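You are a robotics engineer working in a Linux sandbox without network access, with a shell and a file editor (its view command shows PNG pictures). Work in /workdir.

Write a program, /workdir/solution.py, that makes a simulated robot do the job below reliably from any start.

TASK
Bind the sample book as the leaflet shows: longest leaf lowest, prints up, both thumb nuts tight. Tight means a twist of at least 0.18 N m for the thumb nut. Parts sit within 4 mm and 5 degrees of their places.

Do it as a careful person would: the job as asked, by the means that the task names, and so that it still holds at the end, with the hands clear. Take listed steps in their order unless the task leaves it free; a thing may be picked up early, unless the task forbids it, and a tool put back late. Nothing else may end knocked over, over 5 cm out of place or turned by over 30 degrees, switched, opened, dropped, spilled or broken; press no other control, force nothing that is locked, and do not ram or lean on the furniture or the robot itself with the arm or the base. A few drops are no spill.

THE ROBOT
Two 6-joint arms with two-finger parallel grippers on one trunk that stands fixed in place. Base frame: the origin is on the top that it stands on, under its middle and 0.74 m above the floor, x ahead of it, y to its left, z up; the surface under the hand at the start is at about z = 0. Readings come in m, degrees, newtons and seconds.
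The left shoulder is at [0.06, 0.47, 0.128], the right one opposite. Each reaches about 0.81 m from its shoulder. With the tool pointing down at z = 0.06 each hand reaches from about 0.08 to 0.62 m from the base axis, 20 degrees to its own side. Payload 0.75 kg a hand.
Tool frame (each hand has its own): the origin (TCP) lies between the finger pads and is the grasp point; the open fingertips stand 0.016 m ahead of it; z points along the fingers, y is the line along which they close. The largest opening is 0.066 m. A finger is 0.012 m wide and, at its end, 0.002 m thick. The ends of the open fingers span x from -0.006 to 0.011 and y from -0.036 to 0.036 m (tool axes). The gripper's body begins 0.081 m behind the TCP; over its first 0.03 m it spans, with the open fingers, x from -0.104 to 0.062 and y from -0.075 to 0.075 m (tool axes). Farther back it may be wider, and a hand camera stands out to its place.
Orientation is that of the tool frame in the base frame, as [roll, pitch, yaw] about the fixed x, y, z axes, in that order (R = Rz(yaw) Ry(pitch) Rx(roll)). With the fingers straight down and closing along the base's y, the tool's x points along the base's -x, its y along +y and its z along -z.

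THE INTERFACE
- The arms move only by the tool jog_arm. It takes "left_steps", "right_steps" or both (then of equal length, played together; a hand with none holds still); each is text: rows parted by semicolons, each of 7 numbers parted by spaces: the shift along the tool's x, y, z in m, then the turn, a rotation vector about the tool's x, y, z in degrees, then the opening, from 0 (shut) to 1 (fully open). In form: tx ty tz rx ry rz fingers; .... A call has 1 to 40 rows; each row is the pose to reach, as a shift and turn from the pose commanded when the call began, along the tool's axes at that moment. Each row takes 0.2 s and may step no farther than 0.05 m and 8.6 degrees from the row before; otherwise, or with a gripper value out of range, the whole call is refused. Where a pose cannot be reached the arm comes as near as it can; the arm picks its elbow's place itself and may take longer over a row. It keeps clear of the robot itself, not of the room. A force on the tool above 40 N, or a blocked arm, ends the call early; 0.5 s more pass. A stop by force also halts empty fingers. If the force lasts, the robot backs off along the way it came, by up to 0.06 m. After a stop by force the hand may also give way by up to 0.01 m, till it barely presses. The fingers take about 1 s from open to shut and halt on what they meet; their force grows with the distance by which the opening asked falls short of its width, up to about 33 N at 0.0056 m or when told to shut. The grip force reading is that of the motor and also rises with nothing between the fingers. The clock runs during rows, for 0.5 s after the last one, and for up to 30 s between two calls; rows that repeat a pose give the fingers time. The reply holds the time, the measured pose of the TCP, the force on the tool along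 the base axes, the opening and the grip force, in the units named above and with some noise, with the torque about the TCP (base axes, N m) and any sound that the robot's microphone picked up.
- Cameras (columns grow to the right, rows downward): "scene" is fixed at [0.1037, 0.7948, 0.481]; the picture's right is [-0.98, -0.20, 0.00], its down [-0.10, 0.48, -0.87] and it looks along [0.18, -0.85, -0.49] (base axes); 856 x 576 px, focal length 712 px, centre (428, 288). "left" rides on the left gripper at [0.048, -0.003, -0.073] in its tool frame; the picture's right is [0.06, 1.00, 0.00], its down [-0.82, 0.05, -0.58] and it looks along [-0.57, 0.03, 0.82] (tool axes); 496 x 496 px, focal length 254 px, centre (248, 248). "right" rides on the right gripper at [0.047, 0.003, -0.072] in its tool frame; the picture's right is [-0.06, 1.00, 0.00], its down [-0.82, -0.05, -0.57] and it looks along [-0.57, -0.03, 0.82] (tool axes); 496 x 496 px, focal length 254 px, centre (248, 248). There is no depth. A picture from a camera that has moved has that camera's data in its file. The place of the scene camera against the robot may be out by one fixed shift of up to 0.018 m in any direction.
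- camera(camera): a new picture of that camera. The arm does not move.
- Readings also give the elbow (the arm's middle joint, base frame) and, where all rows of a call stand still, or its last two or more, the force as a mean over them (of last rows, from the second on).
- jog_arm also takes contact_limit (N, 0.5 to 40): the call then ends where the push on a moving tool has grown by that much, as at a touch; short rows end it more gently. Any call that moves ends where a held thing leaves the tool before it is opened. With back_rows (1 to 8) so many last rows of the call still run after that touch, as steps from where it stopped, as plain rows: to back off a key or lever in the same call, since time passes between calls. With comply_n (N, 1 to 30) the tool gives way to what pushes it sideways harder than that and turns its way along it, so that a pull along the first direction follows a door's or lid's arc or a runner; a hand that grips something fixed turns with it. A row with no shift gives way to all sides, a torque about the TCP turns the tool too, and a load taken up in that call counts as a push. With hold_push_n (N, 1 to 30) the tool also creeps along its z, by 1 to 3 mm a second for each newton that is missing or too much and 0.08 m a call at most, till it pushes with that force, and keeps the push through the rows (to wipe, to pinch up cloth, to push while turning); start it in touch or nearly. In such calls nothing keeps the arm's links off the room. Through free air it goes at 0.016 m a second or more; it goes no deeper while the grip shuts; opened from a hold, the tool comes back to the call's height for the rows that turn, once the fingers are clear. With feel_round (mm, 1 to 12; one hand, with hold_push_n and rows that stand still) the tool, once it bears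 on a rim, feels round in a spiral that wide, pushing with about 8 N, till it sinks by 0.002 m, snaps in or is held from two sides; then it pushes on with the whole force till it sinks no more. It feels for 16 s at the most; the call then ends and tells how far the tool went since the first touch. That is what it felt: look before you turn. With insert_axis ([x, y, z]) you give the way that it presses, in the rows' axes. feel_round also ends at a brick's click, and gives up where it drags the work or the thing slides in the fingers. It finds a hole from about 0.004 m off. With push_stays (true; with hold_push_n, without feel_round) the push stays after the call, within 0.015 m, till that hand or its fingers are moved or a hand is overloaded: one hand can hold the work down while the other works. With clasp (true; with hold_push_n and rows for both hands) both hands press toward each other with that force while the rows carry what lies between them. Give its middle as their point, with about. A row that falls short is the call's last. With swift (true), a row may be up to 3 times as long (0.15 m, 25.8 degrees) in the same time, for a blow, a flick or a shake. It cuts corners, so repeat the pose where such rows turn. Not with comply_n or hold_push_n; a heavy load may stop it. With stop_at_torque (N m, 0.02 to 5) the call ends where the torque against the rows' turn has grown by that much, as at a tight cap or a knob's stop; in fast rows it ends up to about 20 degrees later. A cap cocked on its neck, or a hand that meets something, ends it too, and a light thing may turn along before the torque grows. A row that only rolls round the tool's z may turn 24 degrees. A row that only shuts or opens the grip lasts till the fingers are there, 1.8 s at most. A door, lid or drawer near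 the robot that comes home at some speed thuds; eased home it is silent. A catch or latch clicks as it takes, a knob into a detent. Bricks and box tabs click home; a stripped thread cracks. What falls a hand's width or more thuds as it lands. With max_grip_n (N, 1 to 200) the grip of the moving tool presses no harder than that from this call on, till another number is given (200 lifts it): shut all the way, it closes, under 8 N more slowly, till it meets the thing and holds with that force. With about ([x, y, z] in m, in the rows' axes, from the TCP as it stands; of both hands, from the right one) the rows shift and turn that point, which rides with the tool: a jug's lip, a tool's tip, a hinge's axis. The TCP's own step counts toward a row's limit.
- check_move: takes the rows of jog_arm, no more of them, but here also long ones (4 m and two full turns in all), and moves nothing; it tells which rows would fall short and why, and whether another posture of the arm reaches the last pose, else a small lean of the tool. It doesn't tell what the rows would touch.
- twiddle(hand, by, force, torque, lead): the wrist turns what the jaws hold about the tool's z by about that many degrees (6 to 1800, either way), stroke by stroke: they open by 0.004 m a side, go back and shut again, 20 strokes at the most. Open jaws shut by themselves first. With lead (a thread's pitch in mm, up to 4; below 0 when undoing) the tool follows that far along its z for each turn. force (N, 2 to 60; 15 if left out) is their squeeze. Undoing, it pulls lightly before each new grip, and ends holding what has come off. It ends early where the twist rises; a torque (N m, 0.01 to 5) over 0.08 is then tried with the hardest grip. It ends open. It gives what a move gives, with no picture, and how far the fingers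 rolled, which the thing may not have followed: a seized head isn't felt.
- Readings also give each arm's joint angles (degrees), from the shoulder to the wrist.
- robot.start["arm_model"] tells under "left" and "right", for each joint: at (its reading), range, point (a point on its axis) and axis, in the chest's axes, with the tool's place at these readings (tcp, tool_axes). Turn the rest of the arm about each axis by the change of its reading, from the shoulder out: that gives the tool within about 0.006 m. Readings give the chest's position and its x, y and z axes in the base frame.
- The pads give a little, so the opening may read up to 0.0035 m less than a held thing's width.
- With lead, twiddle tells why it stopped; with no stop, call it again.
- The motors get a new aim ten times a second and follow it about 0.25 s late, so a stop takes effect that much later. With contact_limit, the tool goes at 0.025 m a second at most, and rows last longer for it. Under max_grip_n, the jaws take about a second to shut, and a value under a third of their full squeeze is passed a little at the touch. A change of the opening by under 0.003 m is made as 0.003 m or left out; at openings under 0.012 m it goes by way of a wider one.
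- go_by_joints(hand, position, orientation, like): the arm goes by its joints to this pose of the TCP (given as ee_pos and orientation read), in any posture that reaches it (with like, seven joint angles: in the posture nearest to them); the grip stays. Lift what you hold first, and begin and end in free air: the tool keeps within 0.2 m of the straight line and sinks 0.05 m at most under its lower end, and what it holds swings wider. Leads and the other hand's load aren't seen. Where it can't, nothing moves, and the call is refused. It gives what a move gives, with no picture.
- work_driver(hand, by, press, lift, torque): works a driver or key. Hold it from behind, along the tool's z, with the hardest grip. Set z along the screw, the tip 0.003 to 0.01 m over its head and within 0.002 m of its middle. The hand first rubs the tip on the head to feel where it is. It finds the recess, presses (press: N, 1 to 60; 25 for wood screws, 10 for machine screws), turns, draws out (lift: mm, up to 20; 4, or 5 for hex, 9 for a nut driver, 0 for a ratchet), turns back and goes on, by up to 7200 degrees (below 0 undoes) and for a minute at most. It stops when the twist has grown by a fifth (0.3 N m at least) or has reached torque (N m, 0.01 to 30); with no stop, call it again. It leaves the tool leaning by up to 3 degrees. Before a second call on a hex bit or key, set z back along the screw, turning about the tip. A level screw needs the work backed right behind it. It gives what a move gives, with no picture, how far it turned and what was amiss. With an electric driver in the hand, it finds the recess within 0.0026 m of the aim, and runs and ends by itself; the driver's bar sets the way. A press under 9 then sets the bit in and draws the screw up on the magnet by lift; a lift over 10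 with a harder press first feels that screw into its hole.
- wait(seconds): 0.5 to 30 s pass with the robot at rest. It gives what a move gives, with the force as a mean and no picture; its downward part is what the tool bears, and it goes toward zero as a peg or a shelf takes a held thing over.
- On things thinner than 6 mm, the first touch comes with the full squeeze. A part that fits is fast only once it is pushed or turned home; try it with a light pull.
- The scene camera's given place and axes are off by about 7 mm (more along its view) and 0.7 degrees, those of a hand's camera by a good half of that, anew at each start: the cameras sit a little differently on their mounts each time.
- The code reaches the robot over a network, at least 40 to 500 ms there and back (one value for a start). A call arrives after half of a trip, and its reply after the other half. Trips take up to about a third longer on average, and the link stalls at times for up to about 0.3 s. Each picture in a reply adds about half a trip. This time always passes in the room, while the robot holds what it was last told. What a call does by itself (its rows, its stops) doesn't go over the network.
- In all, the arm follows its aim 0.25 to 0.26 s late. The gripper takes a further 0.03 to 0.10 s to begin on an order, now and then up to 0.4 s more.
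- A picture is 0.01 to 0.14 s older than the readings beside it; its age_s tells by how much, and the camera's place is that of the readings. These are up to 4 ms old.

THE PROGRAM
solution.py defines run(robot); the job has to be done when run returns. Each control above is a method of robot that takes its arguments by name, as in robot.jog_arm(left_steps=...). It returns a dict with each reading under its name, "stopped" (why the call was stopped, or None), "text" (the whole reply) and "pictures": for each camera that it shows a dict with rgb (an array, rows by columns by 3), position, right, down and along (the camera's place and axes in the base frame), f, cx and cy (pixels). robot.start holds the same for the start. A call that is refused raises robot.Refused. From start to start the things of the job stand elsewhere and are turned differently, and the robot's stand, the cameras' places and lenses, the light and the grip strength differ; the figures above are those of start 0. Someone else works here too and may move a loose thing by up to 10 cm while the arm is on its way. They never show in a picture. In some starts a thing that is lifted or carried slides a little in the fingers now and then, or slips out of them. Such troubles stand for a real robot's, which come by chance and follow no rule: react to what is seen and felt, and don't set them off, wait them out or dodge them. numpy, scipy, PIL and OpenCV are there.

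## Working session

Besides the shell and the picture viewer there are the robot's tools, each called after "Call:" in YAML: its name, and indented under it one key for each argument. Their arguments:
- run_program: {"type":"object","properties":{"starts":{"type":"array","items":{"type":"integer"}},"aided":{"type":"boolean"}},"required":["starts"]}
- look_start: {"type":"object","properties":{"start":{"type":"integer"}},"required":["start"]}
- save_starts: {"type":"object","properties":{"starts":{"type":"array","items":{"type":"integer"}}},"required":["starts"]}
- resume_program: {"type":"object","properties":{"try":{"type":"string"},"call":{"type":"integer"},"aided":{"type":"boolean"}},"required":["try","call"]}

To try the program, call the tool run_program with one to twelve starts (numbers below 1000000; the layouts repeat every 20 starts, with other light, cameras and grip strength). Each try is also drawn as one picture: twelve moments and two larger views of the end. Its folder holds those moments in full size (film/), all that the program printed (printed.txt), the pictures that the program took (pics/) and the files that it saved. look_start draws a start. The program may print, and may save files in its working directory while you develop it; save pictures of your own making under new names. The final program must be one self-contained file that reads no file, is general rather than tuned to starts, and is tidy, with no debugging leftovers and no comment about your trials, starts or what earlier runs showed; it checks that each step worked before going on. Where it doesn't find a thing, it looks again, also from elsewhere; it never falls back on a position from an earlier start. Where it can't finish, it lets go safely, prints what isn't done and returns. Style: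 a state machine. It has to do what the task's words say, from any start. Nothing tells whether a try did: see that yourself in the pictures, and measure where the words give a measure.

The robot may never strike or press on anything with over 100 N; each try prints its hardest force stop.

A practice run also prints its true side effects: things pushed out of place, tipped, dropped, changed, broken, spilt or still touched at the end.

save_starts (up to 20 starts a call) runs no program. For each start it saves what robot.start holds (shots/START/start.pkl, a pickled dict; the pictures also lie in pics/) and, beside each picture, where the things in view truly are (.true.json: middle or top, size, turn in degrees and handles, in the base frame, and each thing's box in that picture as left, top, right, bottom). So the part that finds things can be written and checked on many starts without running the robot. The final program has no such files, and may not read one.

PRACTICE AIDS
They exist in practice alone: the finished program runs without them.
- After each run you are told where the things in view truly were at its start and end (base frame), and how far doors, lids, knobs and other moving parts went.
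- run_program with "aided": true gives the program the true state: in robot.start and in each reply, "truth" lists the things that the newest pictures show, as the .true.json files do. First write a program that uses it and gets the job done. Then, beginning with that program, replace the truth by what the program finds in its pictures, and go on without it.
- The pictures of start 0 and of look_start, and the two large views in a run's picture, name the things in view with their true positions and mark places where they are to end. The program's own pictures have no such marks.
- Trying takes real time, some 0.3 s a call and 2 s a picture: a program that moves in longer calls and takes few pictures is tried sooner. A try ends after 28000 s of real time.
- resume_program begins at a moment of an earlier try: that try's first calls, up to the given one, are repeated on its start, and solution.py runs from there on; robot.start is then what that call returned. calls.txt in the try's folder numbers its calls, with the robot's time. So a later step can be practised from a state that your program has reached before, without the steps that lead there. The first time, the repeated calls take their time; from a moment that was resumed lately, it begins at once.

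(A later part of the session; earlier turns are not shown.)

```bash
cd /workdir; cat src/i_job.py; cat dev/shim.py
```

```text
# ---------------------------------------------------------------- the job

# Tool poses (x, y, z, yaw, pitch) of the left hand; those of the right one are their mirror images.
FIRST_VIEWS = [(255, 150, 230, 90, 10), (260, 90, 250, 180, 20), (330, 130, 250, 45, 10)]  # base frame
BOOK_VIEWS = [(0, 30, 140, 90, 15), (20, 30, 130, 180, 10), (-10, 40, 110, -90, 10), (0, 70, 190, -120, 20)]
TABLE_VIEWS = [(x, y, 250, yaw, 25) for x, y, yaw in (  # base frame
    (220, 80, 180), (340, 120, 180), (380, 320, -135), (340, 240, 45), (340, 480, 180), (380, 160, -90),
    (340, 320, 45), (180, 120, 180), (380, 400, 90), (340, 120, 45), (180, 240, 180), (380, 240, 90))]
AIM_TOLERANCE = {"leaf": 1.3, "bar": 1.0, "collar": .8, "nut": .7}
GRIP_FORCE = 20
SNUG, TIGHT = .1, .26  # twists in N m; the second leaves room for the wrist's friction over the 0.18 asked
MOST_TROUBLES = 9


def view_for(arm, view):
    x, y, z, yaw, pitch = view
    return pointing_down(x, y * arm.sign, z, yaw * arm.sign, pitch)


class Job:
    """The state machine. Each state does one step, checks it, and gives the state that follows."""

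    def __init__(self, robot):
        self.robot, self.scene = robot, Scene()
        self.arms = [Arm(robot, side) for side in ("left", "right")]
        self.planner = Planner(self.scene, self.arms)
        self.uncalibrated = list(self.arms)
        self.arm = self.part = self.grasp = self.goal = None
        self.failed, self.troubles = None, 0

    def run(self):
        state = self.calibrate
        while state:
            trace(self, state)  #D
            try:
                state = state()
            except (Trouble, self.robot.Refused) as trouble:
                print(f"While in {state.__name__}: {trouble}")
                log("TROUBLE", state.__name__, trouble, [arm.width for arm in self.arms])  #D
                self.failed, self.troubles = state, self.troubles + 1
                if self.troubles > MOST_TROUBLES:
                    state = self.give_up
                elif self.arm:
                    state = self.recover

    # ------------------------------------------------------------ moving and looking

    def park(self, arm):
        if np.abs(arm.joints - arm.home).max() > 5:
            arm.follow(self.planner.route(arm, arm.tool(arm.home)))

    def travel(self, arm, goal):
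        for other in self.arms:
            if other is not arm:
                self.park(other)
        arm.follow(self.planner.route(arm, goal))

    def pictures_from(self, views):
        for arm, tool in views:
            if arm.solve(tool) is not None and self.planner.room(arm, tool) > 20:
                self.travel(arm, tool)
                yield arm.picture()

    def table_views(self, views, arms=None):
        return [(arm, arm.calibration.base @ view_for(arm, view)) for arm in arms or self.arms for view in views]

    def find_book(self, arm):
        """Finds where the arm's base is in the world, and gives the picture that told it."""
        for view in FIRST_VIEWS:
            arm.calibration = Calibration(arm.chain, CAMERA_MOUNTS[arm.side])
            arm.follow([arm.joints_for(view_for(arm, view))])
            picture = arm.picture()
            camera, share = find_board(picture)
            if share > .5:
                yaw = yaw_of(camera @ inverse(picture.camera))
                shift = camera[:3, 3] - apply(flat(0, 0, 0, yaw), picture.camera[:3, 3])
                arm.calibration.state[0] = [0, 0, yaw, *shift[:2], 0]
                if take_print(arm, picture, picture.free, camera, 4000):
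                    return picture
        raise Trouble("the book back was not found")

    def holding_at(self, height):
        """The tool's pose with the held part over its goal and at this height."""
        return shifted(z=height - self.goal[2, 3]) @ self.goal @ self.arm.grasp

    def held_pose(self):
        pose = see_held(self.arm, look_at_book(self.arm, self.scene))
        log("  at", untwist(inverse(self.goal) @ pose), "z %.1f" % pose[2, 3], "w %.1f" % self.arm.width)  #D
        return pose

    def let_go(self, pose, opening):
        self.part.pose, self.arm.held = pose, None
        self.arm.fingers(min(OPENING, opening))

    def set_on_table(self):
        self.arm.line(self.holding_at(self.goal[2, 3] + 4), 6)
        self.arm.line(self.holding_at(self.goal[2, 3] - 2), 3, learn=False)
        self.let_go(self.goal, self.part.width + 10)
        self.arm.rise(HOVER)

    def round_nut(self, height, offset=0.0):
        """The tool's pose, rolled as it is now, with the nut on its post so far along the pads."""
        turn = yaw_of(self.arm.tool()) - yaw_of(self.part.pose @ self.grasp)
        return self.part.pose @ flat(0, 0, height, turn) @ self.grasp @ shifted(-offset)

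    def look_at_nut(self):
        """Opens the fingers round the nut on its post, and gives how far it is above its seat."""
        arm, nut = self.arm, self.part
        arm.fingers(nut.gape)
        arm.settle(self.round_nut(4), 4, 2)
        arm.roll(arm.wrist(arm.joints_for(nut.pose @ self.grasp)))
        tries = [(nut.pose, (.5, .5, 1, 1, 1, 2)), (shifted(z=3) @ self.goal, (1, 1, 1, 1.5, 1.5, 4))]
        pose = see(look_at_book(arm, self.scene), nut, tries)
        if pose is None or nut.offset(pose, self.goal) > 2.5:
            raise Trouble("the nut is not on its post")
        nut.pose = shifted(*pose[:3, 3] - self.goal[:3, 3]) @ self.goal
        log("  nut", pose[:3, 3] - nut.seat[:3, 3], "hand", untwist(inverse(nut.pose @ self.grasp) @ arm.tool()))  #D
        return pose[2, 3] - self.goal[2, 3]

    def grip_nut(self, stroke, offset, force):
        """Grips the nut on its post so that the wrist has room for a stroke, and gives the angle at its end."""
        arm, nut = self.arm, self.part
        first, last = self.planner.roll_range(arm)
        arm.roll(np.clip(last - stroke, first, arm.wrist()))
        for _ in range(4):
            arm.settle(self.round_nut(0, offset), 1, 5)
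            arm.fingers(0, force)
            along, _, deep = (inverse(self.round_nut(0, offset)) @ arm.tool())[:3, 3]
            log("   gripped at %.0f along %.1f deep %.1f w %.1f" % (arm.wrist(), along, deep, arm.width))  #D
            if arm.grips(nut) and abs(along) < 2 and abs(deep) < 2.5:
                return min(last, arm.wrist() + stroke)
            arm.fingers(nut.gape)
        raise Trouble("the nut was not gripped")

    def spin_nut(self, angle):
        """Turns the gripped nut, pressing lightly, and tells whether it met resistance."""
        arm, nut = self.arm, self.part
        start, gap = arm.wrist(), nut.pose[2, 3] - self.goal[2, 3]
        resisted = arm.roll(angle, sink=THREAD_PITCH + gap / 4, torque=SNUG)
        nut.pose = shifted(z=(start - arm.wrist()) / 360 * THREAD_PITCH) @ nut.pose
        log("   spun %.0f..%.0f of %.0f torque %.2f w %.1f" % (start, arm.wrist(), angle, arm.torque, arm.width), (arm.tool() - nut.pose @ self.grasp)[:3, 3])  #D
        return resisted

    # ------------------------------------------------------------ states: getting ready

    def calibrate(self):
        """Teaches one arm where it is, and where its camera sits, from several views of the book back."""
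        for arm in self.arms:
            arm.follow([arm.home])
        arm = self.uncalibrated[0]
        pictures = [self.find_book(arm)]
        for view in BOOK_VIEWS:
            joints = arm.solve(view_for(arm, view), margin=.3)
            if joints is not None:
                arm.follow([joints])
                pictures.append(arm.picture())
                camera, share = find_board(pictures[-1])
                if share > .3:
                    take_print(arm, pictures[-1], pictures[-1].free, camera, 4000)
        nominal = CAMERA_MOUNTS[arm.side]
        mount = fit_camera_mount(pictures, nominal)
        log(arm.side, "mount row", arm.calibration.state[3], "fingers say", mount is not None and untwist(mount @ inverse(nominal)))  #D
        if mount is not None:
            arm.calibration.observe_row(3, untwist(mount @ inverse(nominal)), [.3, .3, .3, .7, .7, .7])
        arm.mount = twist(arm.calibration.state[3]) @ nominal if mount is None else mount
        self.scene.trunk = [Solid(arm.calibration.base, (-radius, -radius, 0), (radius, radius, top), cylinder=True)
                            for radius, top in ((48, 70), (33, 900))]
        log("base", arm.calibration.state[0])  #D
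        self.uncalibrated.remove(arm)
        return self.calibrate if self.uncalibrated else self.survey

    def survey(self):
        """Looks over the table for the leaflet, which stands in the way, and for all parts."""
        pictures = list(self.pictures_from(self.table_views(TABLE_VIEWS[:4], self.arms[::-1])))
        self.scene.leaflet = find_leaflet(pictures)
        log("leaflet", [(s.pose[:3, 3], yaw_of(s.pose), s.high[1]) for s in self.scene.leaflet])  #D
        search = Search(self.scene)
        while pictures:
            search.read(pictures.pop())
        further = self.pictures_from(self.table_views(TABLE_VIEWS[4:7]) + self.table_views(TABLE_VIEWS[7:]))
        while search.missing() and (picture := next(further, None)):
            search.read(picture)
        search.accept(Search.LIKELY)
        return self.choose

    def search(self):
        """Looks for the part in turn where it was last, and then all over the table."""
        part, search = self.part, Search(self.scene)
        near = [] if part.lost_at is None else self.planner.views_of(part.lost_at)
        for views in (near, self.table_views(TABLE_VIEWS)):
            for picture in self.pictures_from(views):
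                search.read(picture)
                if part.pose is not None:
                    return self.choose
            search.accept(Search.LIKELY)
            if part.pose is not None:
                return self.choose
        self.troubles += MOST_TROUBLES // 2
        raise Trouble(f"the {part} was not found")

    # ------------------------------------------------------------ states: one part after the other

    def choose(self):
        part = next((part for part in self.scene.parts if not part.placed), None)
        if part is not self.part:
            self.part, self.arm, self.troubles = part, None, 0
        if part is None:
            return self.finish
        if self.troubles > MOST_TROUBLES:
            return self.give_up
        if part.pose is None:
            return self.search
        if self.arm and part.kind == "nut" and part.offset(part.pose, part.seat) < 3 and not part.toppled(part.pose):
            return self.run_down
        self.arm, self.grasp, part.pose, self.goal = self.planner.plan(part)
        log("PLAN", part, self.arm.side, "yaw %d tilt %d" % (yaw_of(self.grasp), 180 - tilt_of(self.grasp)), part.pose[:3, 3], "%.0f" % yaw_of(part.pose), self.goal[:3, 3], "%.0f" % yaw_of(self.goal))  #D
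        return self.reach

    def reach(self):
        """Lowers the open fingers round the part, by sight."""
        arm, part = self.arm, self.part
        planned = part.pose
        self.travel(arm, shifted(z=HOVER) @ planned @ self.grasp)
        arm.fingers(part.gape)
        for height, spreads in ((18, [(.7, .7, 3, 4, 4, 4), (3, 3, 5, 9, 9, 7)]),
                                (0, [(.5, .5, 1, 1.5, 1.5, 1.5), (2, 2, 3, 4, 4, 3)])):
            pose = see(arm.picture(), part, [(part.pose, spread) for spread in spreads],
                       either_way_up=part.kind == "nut" and part.lost_at is not None and height > 0)
            if pose is None:
                part.missed_at.append(part.pose)
                part.lose(part.pose)
                raise Trouble(f"the {part} is not where it was")
            part.pose = pose
            if part.offset(pose, planned) > 15 or tilt_of(inverse(planned) @ pose) > 25:
                raise Trouble(f"the {part} has moved")
            arm.line(shifted(z=height) @ pose @ self.grasp, 6)
            log("   miss", untwist(inverse(part.pose) @ arm.tool() @ inverse(self.grasp)))  #D
        arm.settle(part.pose @ self.grasp, 1.2, 3)
        return self.grip

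    def grip(self):
        arm, part = self.arm, self.part
        arm.fingers(0, GRIP_FORCE)
        log("   grip width %.1f" % arm.width, untwist(inverse(part.pose) @ arm.tool() @ inverse(self.grasp)))  #D
        if not arm.grips(part):
            raise Trouble(f"the {part} was not gripped")
        arm.held, arm.grasp = part, self.grasp
        arm.line(shifted(z=HOVER - 10) @ arm.tool())
        if part.toppled(part.pose):
            return self.set_upright
        see_held(arm, arm.picture())
        return self.aim if on_book(self.goal) else self.put_down

    def put_down(self):
        """Sets the part down beside the book, to take it anew."""
        self.travel(self.arm, self.holding_at(self.goal[2, 3] + HOVER))
        with contextlib.suppress(Trouble):
            see_held(self.arm, self.arm.picture())
        self.set_on_table()
        return self.choose

    def set_upright(self):
        """Tilts a toppled part up and lets it settle on the table, where it has to be found anew."""
        self.travel(self.arm, self.holding_at(self.goal[2, 3] + HOVER))
        self.set_on_table()
        self.part.lose(self.goal)
        self.troubles += 1
        return self.choose

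    def aim(self):
        """Brings the part's holes just over their pins or posts."""
        arm, part = self.arm, self.part
        self.travel(arm, self.holding_at(CRUISE))
        self.held_pose()
        arm.line(self.holding_at(part.entry + 7), 6)
        self.held_pose()
        for _ in range(4):
            arm.settle(self.holding_at(part.entry + 3), .6)
            pose = self.held_pose()
            if part.offset(pose, self.goal) < AIM_TOLERANCE[part.kind] and tilt_of(pose) < 2:
                break
        return self.start_nut if part.kind == "nut" else self.slide_on

    def slide_on(self):
        """Lowers the part over its pins or posts, and lets it go just above its seat."""
        arm, part = self.arm, self.part
        for depth in (6, 9):
            arm.line(self.holding_at(part.entry - depth), 2, learn=False)
            if self.held_pose()[2, 3] < part.entry - 3:
                break
        else:
            raise Trouble(f"the {part} does not go on")
        for _ in range(2):
            height = self.goal[2, 3] + 1 + max(0, -apply(arm.grasp, FINGERTIP_CORNERS)[:, 2].min())
            arm.line(self.holding_at(height), 4, learn=False)
            if self.held_pose()[2, 3] < height + 4:
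                break
        self.let_go(self.goal, part.width + 8)
        arm.line(self.holding_at(CRUISE - 10))
        return self.inspect

    def inspect(self):
        """Looks from above whether the part is on its seat, or the nut on its post."""
        part = self.part
        tries = [(self.goal, (1, 1, 2, 1.5, 1.5, 2)), (shifted(z=6) @ self.goal, (3, 3, 3, 3, 3, 6))]
        part.pose = see(look_at_book(self.arm, self.scene), part, tries)
        if part.pose is None:
            part.lose(self.goal)
            raise Trouble(f"the {part} is not on its seat")
        log("  seat", untwist(inverse(self.goal) @ part.pose))  #D
        height = part.pose[2, 3] - self.goal[2, 3]
        if part.offset(part.pose, self.goal) > 3 or (part.kind != "nut" and (height > 3.5 or tilt_of(part.pose) > 4)):
            raise Trouble(f"the {part} does not sit right")
        part.placed = part.kind != "nut"
        part.pose = self.goal if part.placed else shifted(z=height) @ self.goal
        return self.choose

    def start_nut(self):
        """Sets the nut on its post and turns it on to the thread."""
        arm, nut = self.arm, self.part
        arm.line(self.holding_at(nut.entry - 3.5), 2, learn=False)
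        if nut.offset(self.held_pose(), self.goal) > 2:
            raise Trouble("the nut has missed its post")
        nut.pose, arm.held = shifted(z=POST_TOP - self.goal[2, 3]) @ self.goal, None
        self.spin_nut(self.planner.roll_range(arm)[1])
        return self.run_down

    def run_down(self):
        """Spins the nut down its post until it meets the bar."""
        resisted = False
        for _ in range(16):
            if self.look_at_nut() < 2.5 and resisted:
                return self.tighten
            resisted = self.spin_nut(self.grip_nut(300, 1.2, GRIP_FORCE))
        raise Trouble("the nut does not run down")

    def tighten(self):
        """Turns the nut slowly with the hardest grip until it stops the wrist, and measures the twist it bears."""
        arm, nut = self.arm, self.part
        for _ in range(8):
            resisted = arm.roll(self.grip_nut(90, 2, 200), step=2.5, torque=TIGHT)
            borne = arm.twist_borne() if resisted and arm.grips(nut) else 0.0
            log("   tightened to %.1f borne %.2f w %.1f" % (arm.wrist(), borne, arm.width), resisted, (arm.tool() - nut.pose @ self.grasp)[:3, 3])  #D
            if self.look_at_nut() < 2.5 and borne >= TIGHT:
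                arm.rise(30)
                nut.placed = True
                return self.choose
        raise Trouble("the nut does not get tight")

    def finish(self):
        for arm in self.arms:
            self.park(arm)
        print("The book is bound.")
        return None

    # ------------------------------------------------------------ states: when a step has failed

    def recover(self):
        """Gets the hand clear, and goes on from what has become of the part."""
        arm, part = self.arm, self.part
        if arm.held and arm.grips(part):
            arm.rise(max(10, CRUISE - (arm.tool() @ inverse(arm.grasp))[2, 3]))
            if on_book(self.goal) and self.troubles % 2:
                return self.aim
            self.goal = self.planner.resting_place(arm)
            return self.put_down
        below = arm.tool() @ inverse(self.grasp)
        if arm.held:
            arm.held = None
            part.lose(below)
        arm.fingers(max(part.gape, arm.width))
        arm.rise(max(5, CRUISE - below[2, 3]))
        last = part.lost_at if part.pose is None else part.pose
        if on_book(self.goal) and part.offset(last, self.goal) < 15 and self.failed != self.inspect:
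            self.travel(arm, shifted(z=CRUISE - self.goal[2, 3]) @ self.goal @ self.grasp)
            return self.inspect
        return self.choose

    def give_up(self):
        """Lets go of what is held close to the table, gets the hands clear and tells what is left."""
        for arm in self.arms:
            with contextlib.suppress(Trouble, self.robot.Refused):
                if arm.held:
                    self.goal = self.planner.resting_place(arm)
                    self.put_down()
            with contextlib.suppress(Trouble, self.robot.Refused):
                arm.held = None
                arm.fingers(OPENING)
                arm.rise(HOVER)
                self.park(arm)
        print("Not done:", ", ".join(str(part) for part in self.scene.parts if not part.placed) or "parking the hands")
        return None


def run(robot):
    Job(robot).run()
import pickle, time as _time, traceback
np.set_printoptions(suppress=True,linewidth=170,precision=2)
class Rec:
    """records all replies, without pictures"""
    def __init__(s,robot):
        s._r=robot; s.start=robot.start; s.Refused=robot.Refused; s.n=0; s.f=open('calls.pkl','wb'); pickle.dump(('start',{},robot.start),s.f); s.last=robot.start
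    def __getattr__(s,name):
        def call(**kw):
            r=getattr(s._r,name)(**kw); s.n+=1
            if 'time_s' in r and 'left_ee_pos' in r: s.last=r
            if r.get('stopped') and name!='twiddle': log('   STOPPED call',s.n,r['stopped'])
            if 'sound' in r.get('text','').lower() or 'heard' in r.get('text','').lower(): log('   SOUND call',s.n,[l for l in r['text'].splitlines() if 'sound' in l.lower() or 'heard' in l.lower()])
            pickle.dump((name,kw,{k:v for k,v in r.items() if k!='pictures'}),s.f); s.f.flush(); return r
        return call
LOG=open('log.txt','w'); FITF=open('fits.pkl','wb'); STATEF=open('states.pkl','wb'); NFIT=[0]
def log(*a):
    print(*a,file=LOG,flush=True)
def _keep(p,**kw):
    if not hasattr(p,'no'): p.no=NFIT[0]; kw['png']=cv2.imencode('.jpg',p.rgb.astype(np.uint8)[...,::-1],[1,97,cv2.IMWRITE_JPEG_SAMPLING_FACTOR,cv2.IMWRITE_JPEG_SAMPLING_FACTOR_444])[1]; kw['free']=np.packbits(p.free>0)
    pickle.dump(dict(no=p.no,camera=p.camera,focal=p.focal,**kw),FITF); FITF.flush(); NFIT[0]+=1; return NFIT[0]-1
def keep_picture(p): log('   picture',_keep(p),p.camera[:3,3])
def keep_fit(f): return _keep(f.picture,pose=f.pose,start=f.start,name=f.part.name,uv=f.picture.project(apply(f.pose,f.outline.mean(1))).astype(np.float32),seen=f.seen,hit=f.hit)
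def freeze(job,state):
    ix=lambda p:None if p is None else job.scene.parts.index(p)
    sol=lambda L:[(s.pose,s.low,s.high,s.round) for s in L]
    return dict(state=state.__name__,parts=[{k:v for k,v in vars(p).items() if k!='face'} for p in job.scene.parts],trunk=sol(job.scene.trunk),leaflet=sol(job.scene.leaflet),bare=np.packbits(job.scene.bare),
      arms=[dict(K={k:v for k,v in vars(a.calibration).items() if k!='chain'},held=ix(a.held),rest={k:v for k,v in vars(a).items() if k not in('robot','chain','calibration','held')}) for a in job.arms],
      arm=None if job.arm is None else job.arms.index(job.arm),part=ix(job.part),rest={k:v for k,v in vars(job).items() if k not in('robot','scene','arms','planner','arm','part','uncalibrated','failed')})
def trace(job,state):
    r=job.robot; log('==',state.__name__,'call',r.n,'t %.0f'%r.last['time_s']); pickle.dump((r.n,freeze(job,state)),STATEF); STATEF.flush()
def run(robot):
    try: Job(Rec(robot)).run()
    except Exception: log(traceback.format_exc()); print('exception')
```

```bash
cd /workdir; for r in runs/026_*; do echo $r; grep -E "== (tighten|run_down|start_nut)|tightened|gripped at|  nut |spun" $r/log.txt | cut -c1-130 | tail -48; done | head -230
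```

```text
runs/026_start60
   gripped at -148 along -0.5 deep 0.3 w 27.5
   spun -148..14 of 147 torque -0.05 w 27.1 [ 0.52  0.48 -0.09]
  nut [ 0.05 -0.02  1.87] hand [ 0.13 -0.05 -0.24  0.16 -1.07 -4.51]
== tighten call 480 t 938
   gripped at -18 along -0.6 deep -1.3 w 26.4
   tightened to 71.9 borne 0.00 w 25.0 False [2.7  0.92 1.21]
  nut [0.56 0.17 2.12] hand [-0.36  0.57  0.26  1.81  0.14 -4.95]
   gripped at -18 along -0.4 deep -0.2 w 25.1
   tightened to 71.9 borne 0.00 w 25.1 False [ 2.71 -0.07  0.02]
  nut [0.58 0.17 1.61] hand [-0.07  0.6   0.24  0.85  0.63 -5.25]
   gripped at -18 along 0.1 deep 0.3 w 24.9
   tightened to 72.0 borne 0.00 w 24.9 False [ 1.44  0.18 -0.69]
  nut [ 0.57 -0.03  1.58] hand [ 0.17  0.43  0.    0.63 -0.75 -4.15]
   gripped at -18 along -0.2 deep 0.9 w 25.0
   tightened to 71.9 borne 0.00 w 24.9 False [ 1.67  0.13 -0.86]
  nut [0.67 0.09 0.91] hand [ 0.01  0.5   0.32  0.6  -0.77 -4.61]
   gripped at -18 along -0.7 deep 0.5 w 25.1
   tightened to 37.5 borne 0.32 w 25.1 True [ 1.18  1.28 -0.59]
  nut [0.23 0.01 0.93] hand [ 0.23  0.03 -0.34 -0.63 -1.49 -4.84]
== start_nut call 580 t 1165
   spun -38..146 of 147 torque 0.06 w 25.2 [ 0.3  -0.64 -0.53]
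== run_down call 583 t 1175
  nut [-0.22  0.18  7.21] hand [-0.26  0.55  0.39  3.11 -0.36 -4.11]
   gripped at -146 along 0.5 deep -0.2 w 27.6
   spun -146..148 of 148 torque 0.02 w 27.1 [ 0.05 -0.59  0.31]
  nut [-0.47  0.11  6.29] hand [-0.56  0.54  0.03  1.24  0.57 -3.47]
   gripped at -147 along 0.0 deep -0.4 w 26.0
   spun -147..148 of 148 torque 0.02 w 25.2 [ 0.63 -0.63  0.2 ]
  nut [-0.54 -0.02  5.44] hand [-0.54  0.4   0.7   2.69  0.61 -3.61]
   gripped at -147 along 0.1 deep 0.0 w 27.5
   spun -147..148 of 148 torque 0.04 w 27.1 [ 0.56 -0.75  0.01]
  nut [-0.52  0.06  4.21] hand [-0.81  0.53  0.7   2.09  2.14 -3.37]
   gripped at -146 along 0.2 deep -0.3 w 25.9
   spun -146..148 of 148 torque 0.10 w 25.2 [ 0.64 -0.69  0.55]
  nut [-0.43  0.07  3.04] hand [-0.74  0.5   0.23  1.11  1.7  -4.54]
   gripped at -147 along -0.6 deep 0.5 w 27.2
   spun -147..147 of 148 torque 0.05 w 27.1 [ 0.85 -1.24 -0.11]
  nut [-0.43 -0.03  2.24] hand [-0.65  0.25  0.62  1.49  2.27 -5.18]
   gripped at -147 along 0.4 deep 0.5 w 26.2
   spun -147..148 of 148 torque 0.03 w 25.2 [ 0.62 -0.46 -0.53]
  nut [-0.51 -0.13  1.2 ] hand [-0.38  0.18  0.35  1.11  0.77 -4.01]
   gripped at -147 along 0.7 deep 0.5 w 27.6
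   spun -147..14 of 148 torque -0.15 w 25.2 [-0.37 -1.02 -0.48]
  nut [-0.28 -0.36  0.61] hand [ 0.24  0.37 -0.45 -1.41 -0.02 -2.76]
== tighten call 655 t 1372
   gripped at -38 along 0.7 deep -0.5 w 25.9
   tightened to -23.3 borne 0.36 w 25.0 True [-0.06  1.91  0.53]
  nut [-0.48  0.07  0.43] hand [ 0.18 -0.06  0.49  0.03  0.41 -4.79]
runs/026_start62
   gripped at -148 along -0.4 deep 0.0 w 27.4
   spun -148..146 of 147 torque 0.06 w 27.0 [-0.22 -0.27 -0.03]
  nut [0.28 0.09 4.75] hand [-0.33  0.21 -0.09  1.07  0.47 -3.94]
   gripped at -149 along -0.8 deep 0.4 w 26.1
   spun -149..146 of 146 torque 0.02 w 25.3 [ 0.17 -1.43 -0.67]
  nut [0.43 0.11 3.53] hand [-0.45  0.11  0.58  0.07  0.13 -3.76]
   gripped at -148 along -0.7 deep 1.7 w 27.5
   spun -148..146 of 146 torque 0.03 w 27.0 [-0.18 -1.28 -1.54]
  nut [0.52 0.07 2.43] hand [-0.19  0.11  0.47  1.42 -0.07 -3.76]
   gripped at -148 along 0.2 deep -1.2 w 26.2
   spun -148..146 of 146 torque 0.04 w 25.3 [-0.5  -0.31  1.36]
  nut [ 0.29 -0.1   1.64] hand [ 0.04  0.09  0.12  0.49 -0.37 -5.15]
   gripped at -148 along 0.2 deep -0.6 w 27.4
   spun -148..38 of 146 torque -0.18 w 25.3 [-0.18 -0.56  0.6 ]
  nut [-0.27 -0.27  0.82] hand [-0.11 -0.18 -0.35 -1.59  0.33 -4.11]
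== tighten call 514 t 961
   gripped at -24 along 1.0 deep -0.1 w 26.6
   tightened to -7.0 borne 0.40 w 25.0 True [0.14 1.05 0.04]
  nut [-0.27 -0.25  0.93] hand [-0.08  0.34 -0.46  0.7   0.92 -3.11]
== start_nut call 563 t 1027
   spun -42..148 of 148 torque 0.04 w 25.3 [0.05 0.9  1.61]
== run_down call 566 t 1036
  nut [-0.22  0.01  7.42] hand [-0.49  0.03  0.41  0.56  0.69 -3.58]
   gripped at -147 along 0.9 deep -0.3 w 27.5
   spun -147..148 of 148 torque 0.09 w 27.0 [-0.3   0.71  0.28]
  nut [-0.45 -0.07  6.62] hand [-0.11 -0.02  0.25  0.84  0.11 -4.08]
   gripped at -146 along -0.3 deep -0.3 w 25.8
   spun -146..148 of 148 torque 0.05 w 25.3 [ 0.32 -0.7   0.18]
  nut [-0.49  0.02  5.55] hand [-0.35  0.14  0.2   0.93  0.03 -4.14]
   gripped at -147 along -0.4 deep 0.5 w 27.4
   spun -147..147 of 148 torque 0.04 w 27.0 [ 0.34 -0.96 -0.35]
  nut [-0.42 -0.    4.27] hand [-0.27  0.07 -0.1   1.01 -0.41 -4.78]
   gripped at -147 along -0.9 deep 0.0 w 26.2
   spun -147..147 of 147 torque 0.04 w 25.4 [ 0.28 -1.5  -0.16]
  nut [-0.39  0.06  3.2 ] hand [-0.38 -0.04  0.3   1.26  0.18 -3.11]
   gripped at -147 along 0.3 deep 0.3 w 27.5
   spun -147..147 of 148 torque 0.04 w 27.0 [ 0.19 -0.26 -0.29]
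  nut [-0.36 -0.    2.22] hand [ 0.21 -0.22  0.44  0.03 -0.6  -4.46]
   gripped at -146 along -0.4 deep 0.6 w 26.2
   spun -146..148 of 148 torque 0.04 w 25.3 [ 0.12 -0.51 -0.78]
  nut [-0.4  -0.04  1.21] hand [ 0.02  0.11  0.2   1.73 -0.25 -3.6 ]
   gripped at -147 along -0.2 deep -0.7 w 27.7
   spun -147..16 of 148 torque -0.17 w 25.3 [0.57 0.37 0.63]
  nut [-0.16 -0.3   0.55] hand [-0.06  0.15 -0.26 -0.9   0.47 -4.13]
== tighten call 639 t 1236
   gripped at -43 along -0.4 deep 0.2 w 26.6
   tightened to -27.3 borne 0.44 w 25.0 True [-0.19  2.17 -0.18]
  nut [-0.46 -0.2   0.84] hand [-0.09 -0.03 -0.2  -0.03  0.31 -3.3 ]
runs/026_start65
   gripped at -146 along 0.1 deep 0.1 w 27.5
   spun -146..148 of 148 torque 0.02 w 27.0 [-0.14 -0.68 -0.11]
  nut [ 0.21 -0.09  1.97] hand [ 0.08  0.05  0.24 -0.59 -0.64 -4.28]
   gripped at -147 along -0.5 deep 0.1 w 26.5
   spun -147..129 of 148 torque -0.14 w 25.3 [-0.03 -0.84 -0.38]
  nut [0.09 0.02 0.81] hand [ 0.16 -0.06 -0.12  0.03 -0.75 -5.55]
== tighten call 505 t 907
   gripped at -12 along 0.3 deep 0.8 w 25.7
   tightened to 3.1 borne 0.30 w 25.0 True [ 0.94  1.95 -0.81]
  nut [0.1  0.07 0.7 ] hand [ 0.21  0.02  0.03  1.49 -0.37 -2.92]
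== start_nut call 540 t 969
   spun 75..149 of 150 torque 0.08 w 25.3 [-0.77  1.07 -0.26]
== run_down call 543 t 974
  nut [-0.34 -0.02  7.56] hand [ 0.13 -0.01  0.17  0.08  0.15 -2.25]
   gripped at -145 along -0.3 deep 0.7 w 27.8
   spun -145..149 of 150 torque 0.02 w 27.0 [ 0.11 -0.74 -0.63]
  nut [-0.46  0.12  6.73] hand [ 0.11 -0.    0.48 -1.11 -0.24 -4.67]
   gripped at -149 along 0.3 deep -0.5 w 27.0
   spun -149..145 of 145 torque 0.03 w 25.3 [ 0.48 -0.89  0.57]
  nut [-0.69  0.04  6.33] hand [ 0.12  0.25  0.57 -0.12 -0.19 -2.94]
   gripped at -150 along -0.2 deep 0.4 w 27.5
   spun -150..145 of 145 torque 0.01 w 27.0 [ 1.05 -1.67 -0.55]
  nut [-0.31  0.12  4.75] hand [-0.37 -0.05 -0.08  0.37 -0.15 -4.44]
   gripped at -145 along 0.6 deep 0.0 w 26.0
   spun -145..149 of 150 torque 0.03 w 25.3 [ 0.43 -0.68 -0.11]
  nut [-0.5   0.02  4.21] hand [-0.04  0.18  0.4   0.06  0.91 -4.45]
   gripped at -145 along 0.3 deep -0.0 w 27.5
   spun -145..150 of 150 torque 0.02 w 27.0 [ 0.35 -0.97 -0.04]
  nut [-0.33  0.11  2.74] hand [ 0.05  0.21  0.36  0.2   0.12 -4.51]
   gripped at -145 along -1.2 deep 1.5 w 26.2
   spun -145..150 of 150 torque 0.04 w 25.3 [ 0.08 -1.82 -1.32]
  nut [-0.37  0.01  1.62] hand [ 0.06 -0.03 -0.04 -0.66 -0.93 -4.87]
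   gripped at -145 along 0.5 deep 0.8 w 27.5
   spun -145..102 of 150 torque -0.11 w 27.0 [ 0.36 -0.33 -0.76]
  nut [-0.59  0.06  1.31] hand [ 0.08  0.24 -0.02 -0.39  1.02 -3.  ]
== tighten call 614 t 1167
   gripped at 58 along -0.8 deep -0.1 w 26.7
   tightened to 146.6 borne 0.00 w 22.2 False [  4.62 -13.34  -0.56]
  nut [-0.75  0.24  0.71] hand [-0.14  0.14 -0.01  0.7  -0.35 -4.41]
   gripped at 59 along 0.1 deep 0.2 w 26.0
   tightened to 145.3 borne 0.00 w 24.0 False [-2.83  5.84  1.  ]
  nut [-0.64 -0.08  1.06] hand [-0.08  0.07  0.54  0.07 -0.61 -3.27]
   gripped at 55 along 0.7 deep 0.5 w 25.0
   tightened to 143.9 borne 0.00 w 10.7 False [-4.38  9.69  3.91]
  nut [-0.32 -0.13  1.42] hand [ 0.14  0.51  0.52  1.64 -0.34 -3.86]
   gripped at 59 along -0.4 deep 0.3 w 25.3
   tightened to 61.9 borne 0.39 w 25.0 True [ 0.84  1.33 -0.14]
  nut [-0.99  0.35  0.72] hand [ 0.32  0.08  0.14  0.62 -1.07 -4.44]
runs/026_start69
   gripped at -148 along 0.7 deep -0.0 w 29.1
   spun -148..147 of 147 torque 0.01 w 25.4 [ 0.04 -0.97 -0.13]
  nut [0.57 0.19 1.1 ] hand [-0.14  0.26  0.51 -0.02 -0.04 -3.42]
   gripped at -148 along -0.3 deep 0.8 w 27.7
   spun -148..-22 of 147 torque -0.02 w 27.0 [-0.41  0.72 -0.61]
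  nut [ 0.17 -0.15  0.84] hand [-0.05  0.25 -0.3   0.01  0.78 -3.44]
== tighten call 520 t 1043
   gripped at 6 along 0.3 deep 0.7 w 25.0
   tightened to 67.0 borne 0.33 w 25.0 True [ 0.55  0.82 -1.07]
  nut [-0.06 -0.05  0.85] hand [ 0.36  0.13 -0.23 -0.95 -1.49 -5.23]
== start_nut call 550 t 1094
   spun -26..149 of 149 torque 0.05 w 25.4 [-0.09  0.03 -0.55]
== run_down call 553 t 1102
  nut [-0.48  0.09  7.69] hand [-0.45  0.13  0.24  0.98 -1.55 -4.37]
   gripped at -146 along 0.1 deep 0.5 w 27.6
   spun -146..148 of 148 torque 0.06 w 27.0 [ 0.43 -0.37 -0.62]
  nut [-0.57  0.02  6.55] hand [-0.66  0.03  0.39  1.16  0.09 -4.81]
   gripped at -147 along 0.4 deep -0.6 w 26.4
   spun -147..147 of 148 torque 0.06 w 25.2 [ 0.54 -0.42  0.58]
  nut [-0.55  0.21  5.18] hand [-0.6   0.55  0.72  2.19  0.43 -4.04]
   gripped at -146 along -0.7 deep 0.0 w 27.9
   spun -146..149 of 149 torque 0.03 w 27.0 [ 1.06 -1.41  0.1 ]
  nut [-0.44 -0.02  4.32] hand [-0.53  0.4   0.07  1.03 -0.24 -4.29]
   gripped at -147 along 0.3 deep 0.5 w 26.4
   spun -147..148 of 148 torque 0.03 w 25.2 [ 0.54 -0.77 -0.48]
  nut [-0.38 -0.15  3.4 ] hand [-0.32 -0.08  0.35  1.38 -1.15 -3.97]
   gripped at -146 along 0.6 deep 0.0 w 27.6
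   spun -146..149 of 148 torque 0.04 w 27.0 [ 0.38 -0.36  0.08]
  nut [-0.41 -0.02  2.04] hand [-0.52 -0.19  0.25  0.68  0.37 -4.92]
   gripped at -146 along -0.1 deep 0.0 w 26.1
   spun -146..-87 of 148 torque -0.07 w 25.2 [-1.03  0.26  0.13]
  nut [-0.05 -0.18  1.67] hand [-0.59 -0.44  0.3  -2.24  2.07 -5.02]
== tighten call 613 t 1258
   gripped at -26 along -0.5 deep -1.0 w 26.7
   tightened to 64.0 borne 0.00 w 26.7 False [1.61 2.03 0.94]
  nut [-0.48 -0.    1.7 ] hand [ 0.04  0.12 -0.05  1.32 -1.82 -4.95]
   gripped at -26 along 0.6 deep 1.3 w 26.7
   tightened to 63.4 borne 0.00 w 26.7 False [ 0.43  0.76 -1.55]
  nut [-0.59 -0.12  1.55] hand [-0.32  0.19  0.15  0.92 -0.78 -4.28]
   gripped at -26 along 0.5 deep 0.5 w 26.7
   tightened to 63.8 borne 0.00 w 26.7 False [ 0.91  1.2  -0.78]
  nut [-0.54 -0.21  1.28] hand [-0.24  0.49 -0.35 -0.82 -0.04 -4.05]
   gripped at -27 along 0.4 deep -0.1 w 26.7
   tightened to 62.9 borne 0.00 w 26.7 False [0.87 1.37 0.14]
  nut [-0.61 -0.17  0.93] hand [-0.08  0.23 -0.09  0.97 -0.42 -4.29]
   gripped at -26 along 0.2 deep 0.5 w 26.7
   tightened to 1.5 borne 0.27 w 26.7 True [ 0.22  1.68 -0.46]
  nut [-0.66  0.01  0.54] hand [ 0.11  0.3  -0.57  0.1   0.31 -4.55]
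runs/026_start70
   gripped at -147 along -0.1 deep 0.2 w 26.8
   spun -147..147 of 148 torque 0.01 w 25.2 [-1.08  0.55 -0.01]
  nut [0.34 0.76 1.11] hand [ 0.41  0.26  0.04  0.81 -0.97 -1.42]
== tighten call 463 t 950
   gripped at 33 along -1.6 deep 0.5 w 26.9
   tightened to 66.3 borne 0.33 w 25.0 True [-4.52 -4.22 -0.97]
  nut [0.29 0.44 0.94] hand [ 0.22 -0.04 -0.07  1.    0.76 -3.41]
== start_nut call 491 t 1006
   spun -26..149 of 149 torque 0.00 w 27.1 [-0.28  0.5  -0.56]
== run_down call 494 t 1016
  nut [-0.4  -0.16  7.52] hand [-0.53 -0.19  0.4   0.77  0.56 -2.98]
   gripped at -35 along 0.3 deep -0.2 w 27.2
   spun -35..149 of 149 torque 0.01 w 27.1 [-0.34  1.11  0.25]
  nut [-0.56 -0.17  7.09] hand [-0.4  -0.18  0.42  0.47 -0.61 -3.36]
   gripped at -35 along 1.0 deep 1.3 w 27.4
   spun -35..149 of 149 torque 0.02 w 26.9 [ 0.01  1.1  -0.96]
  nut [-0.52 -0.45  6.86] hand [ 0.03 -0.44  0.42 -1.05 -0.47 -3.96]
   gripped at -35 along 0.8 deep 0.8 w 26.7
   spun -35..149 of 149 torque 0.05 w 25.9 [-0.41  1.81 -0.84]
  nut [-0.43 -0.56  6.19] hand [-0.36 -0.06  0.26  0.12  1.29 -3.72]
   gripped at -36 along 0.3 deep -0.7 w 26.2
   spun -36..149 of 149 torque 0.02 w 25.3 [-0.1   1.33  0.6 ]
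  nut [-0.46 -0.23  5.2 ] hand [-0.36 -0.43  0.51  0.63  0.43 -3.82]
   gripped at -35 along -0.4 deep -0.0 w 25.7
   spun -35..149 of 149 torque 0.05 w 25.2 [ 0.45  0.31 -0.04]
  nut [-0.43 -0.13  4.34] hand [-0.76 -0.12  0.45  1.55  0.44 -4.84]
   gripped at -35 along 0.4 deep 1.1 w 25.9
   spun -35..149 of 149 torque -0.01 w 25.3 [-0.18  0.79 -0.96]
  nut [-0.39 -0.23  3.78] hand [-0.49 -0.19  0.54  0.5  -0.25 -3.18]
   gripped at -35 along 1.8 deep 1.0 w 26.1
   spun -35..149 of 149 torque 0.02 w 25.3 [-0.43  1.33 -1.03]
  nut [-0.37 -0.34  2.86] hand [-0.6   0.16  0.77  1.36 -0.12 -2.67]
   gripped at -35 along 0.1 deep 0.1 w 25.9
```

```bash
cd /workdir; ls runs/026_start60; cat runs/026_start60/printed.txt | head -40; grep -h "  seat" runs/026_*/log.txt | head -90
```

```text
calls.pkl
calls.txt
film
film.png
fits.pkl
log.txt
pics
printed.txt
solution.py
states.pkl
While in grip: the nut is not in the fingers as it should be
While in grip: the right arm was stopped (stopped in row 4 (right hand): the held thing left the tool; the commanded pose is now the measured one)
The book is bound.
  seat [ 0.46 -0.06 -0.    0.05  0.3   1.09]
  seat [0.18 0.19 0.13 0.08 0.35 0.84]
  seat [ 0.04  0.08 -0.12 -0.6   0.23  0.69]
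  seat [ 0.16  0.   -0.25  0.03 -0.69  0.66]
  seat [ 0.17 -0.15  0.45 -0.15  0.28  0.84]
  seat [ 0.15  0.2   0.23 -0.49  0.78  0.61]
  seat [-0.01  0.32 -0.01 -0.89  0.17  0.38]
  seat [-0.13 -0.01  0.03  0.33  0.19  0.74]
  seat [-0.06  0.08  0.    0.11 -0.43  1.47]
  seat [ 0.1   0.16  0.   -0.23 -0.12  1.83]
  seat [-0.03  0.12  0.16 -1.03 -0.02  0.55]
  seat [ 0.24  0.16  0.31  0.35 -0.42  0.74]
  seat [-0.27  0.17  0.06 -0.21  0.71  0.49]
  seat [ 0.43  0.07 -0.07  0.33 -0.26  0.81]
  seat [ 0.12 -0.02 -0.75  0.18  0.7   0.93]
  seat [-0.14 -0.11 -1.34  0.04 -0.58  0.34]
  seat [ 0.08  0.36  0.61  0.18 -0.    0.38]
  seat [ 0.12 -0.09  0.35  0.11  0.05  0.86]
  seat [-0.1  -0.17 -0.01 -0.3   0.12  0.74]
  seat [ 0.07  0.19 -0.    0.87  0.06  1.2 ]
  seat [ 0.18  0.03  0.   -0.18 -0.23  1.69]
  seat [-0.08  0.03  0.24 -0.52 -0.33  0.64]
  seat [0.25 0.17 0.05 0.31 0.42 0.55]
  seat [ 0.02  0.16 -0.18  0.27 -0.42  0.63]
  seat [ 0.38  0.06 -0.85  0.1   0.71  0.69]
  seat [-0.14  0.15  0.25  0.36 -0.49  0.75]
  seat [ 0.02 -0.2   0.33  0.25  0.16  0.57]
  seat [-0.06 -0.06  1.52 -0.47 -0.19  0.91]
  seat [ 0.02 -0.17 -0.69  0.07  0.77  0.91]
  seat [ 0.06 -0.19 -0.29  0.14  0.65  0.48]
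  seat [-0.05  0.48 -0.    0.   -0.47  0.78]
  seat [ 0.07  0.    0.   -0.19 -0.17  1.46]
  seat [-0.09  0.04 -0.03  0.98  1.04  0.92]
  seat [0.33 0.16 0.2  0.2  0.75 0.5 ]
  seat [-0.14 -0.02  0.25  0.35 -0.71  0.36]
  seat [ 0.17 -0.03  0.34  0.13 -0.05  1.01]
  seat [ 0.36 -0.24 -0.35 -0.9   0.61  1.32]
  seat [-0.11  0.17  0.5  -0.22 -0.4   0.53]
  seat [-0.14 -0.1   0.09  0.23  0.67  1.08]
  seat [-0.09 -0.2  -0.1   0.32 -0.5   1.2 ]
  seat [-0.18 -0.28  0.95  0.03  0.5   0.73]
  seat [-0.27  0.08 -0.    0.75 -0.79  2.09]
  seat [ 0.17  0.19 -0.    0.91 -0.17  1.84]
  seat [ 0.17  0.38  0.13  0.43 -0.53  0.35]
  seat [ 0.18  0.07  0.07 -0.43  0.7   0.75]
  seat [ 0.28  0.18 -0.09  0.3  -0.23  0.49]
  seat [ 0.23  0.03 -0.25 -0.01  0.75  0.75]
  seat [ 0.1   0.06 -0.07 -0.49  0.36  0.9 ]
  seat [-0.33 -0.21 -0.02 -0.3  -0.17  0.61]
  seat [ 0.03 -0.09  0.9   0.19  0.62  0.97]
  seat [-0.24 -0.1   0.5   0.25 -0.15  0.85]
  seat [-0.02 -0.19  0.04  0.3  -0.32  0.44]
  seat [-0.16 -0.14 -0.    0.11  0.51  1.19]
  seat [-0.13 -0.03 -0.   -0.02  0.45  0.95]
  seat [ 0.11  0.15  0.31 -0.87 -0.41  0.55]
  seat [ 0.1   0.14 -0.13  0.28 -0.05  0.69]
  seat [ 0.13 -0.02 -0.16 -0.21  0.72  0.91]
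  seat [ 0.11 -0.04 -0.14  0.02  0.32  0.95]
  seat [ 0.09 -0.03 -0.12 -0.47  0.39  0.47]
  seat [ 0.12 -0.01 -0.26 -0.43 -0.01  0.61]
  seat [-0.29 -0.07 -0.31 -0.12 -0.02  0.88]
  seat [-0.11  0.47  0.54  0.01 -0.08  0.6 ]
  seat [ 0.22  0.08  0.31 -0.49  0.36  0.54]
  seat [-0.24 -0.17  0.    0.51  0.81  0.96]
  seat [ 0.03  0.15  0.    0.12 -0.98  1.21]
  seat [ 0.01 -0.07 -0.21 -1.09 -0.85  0.84]
```

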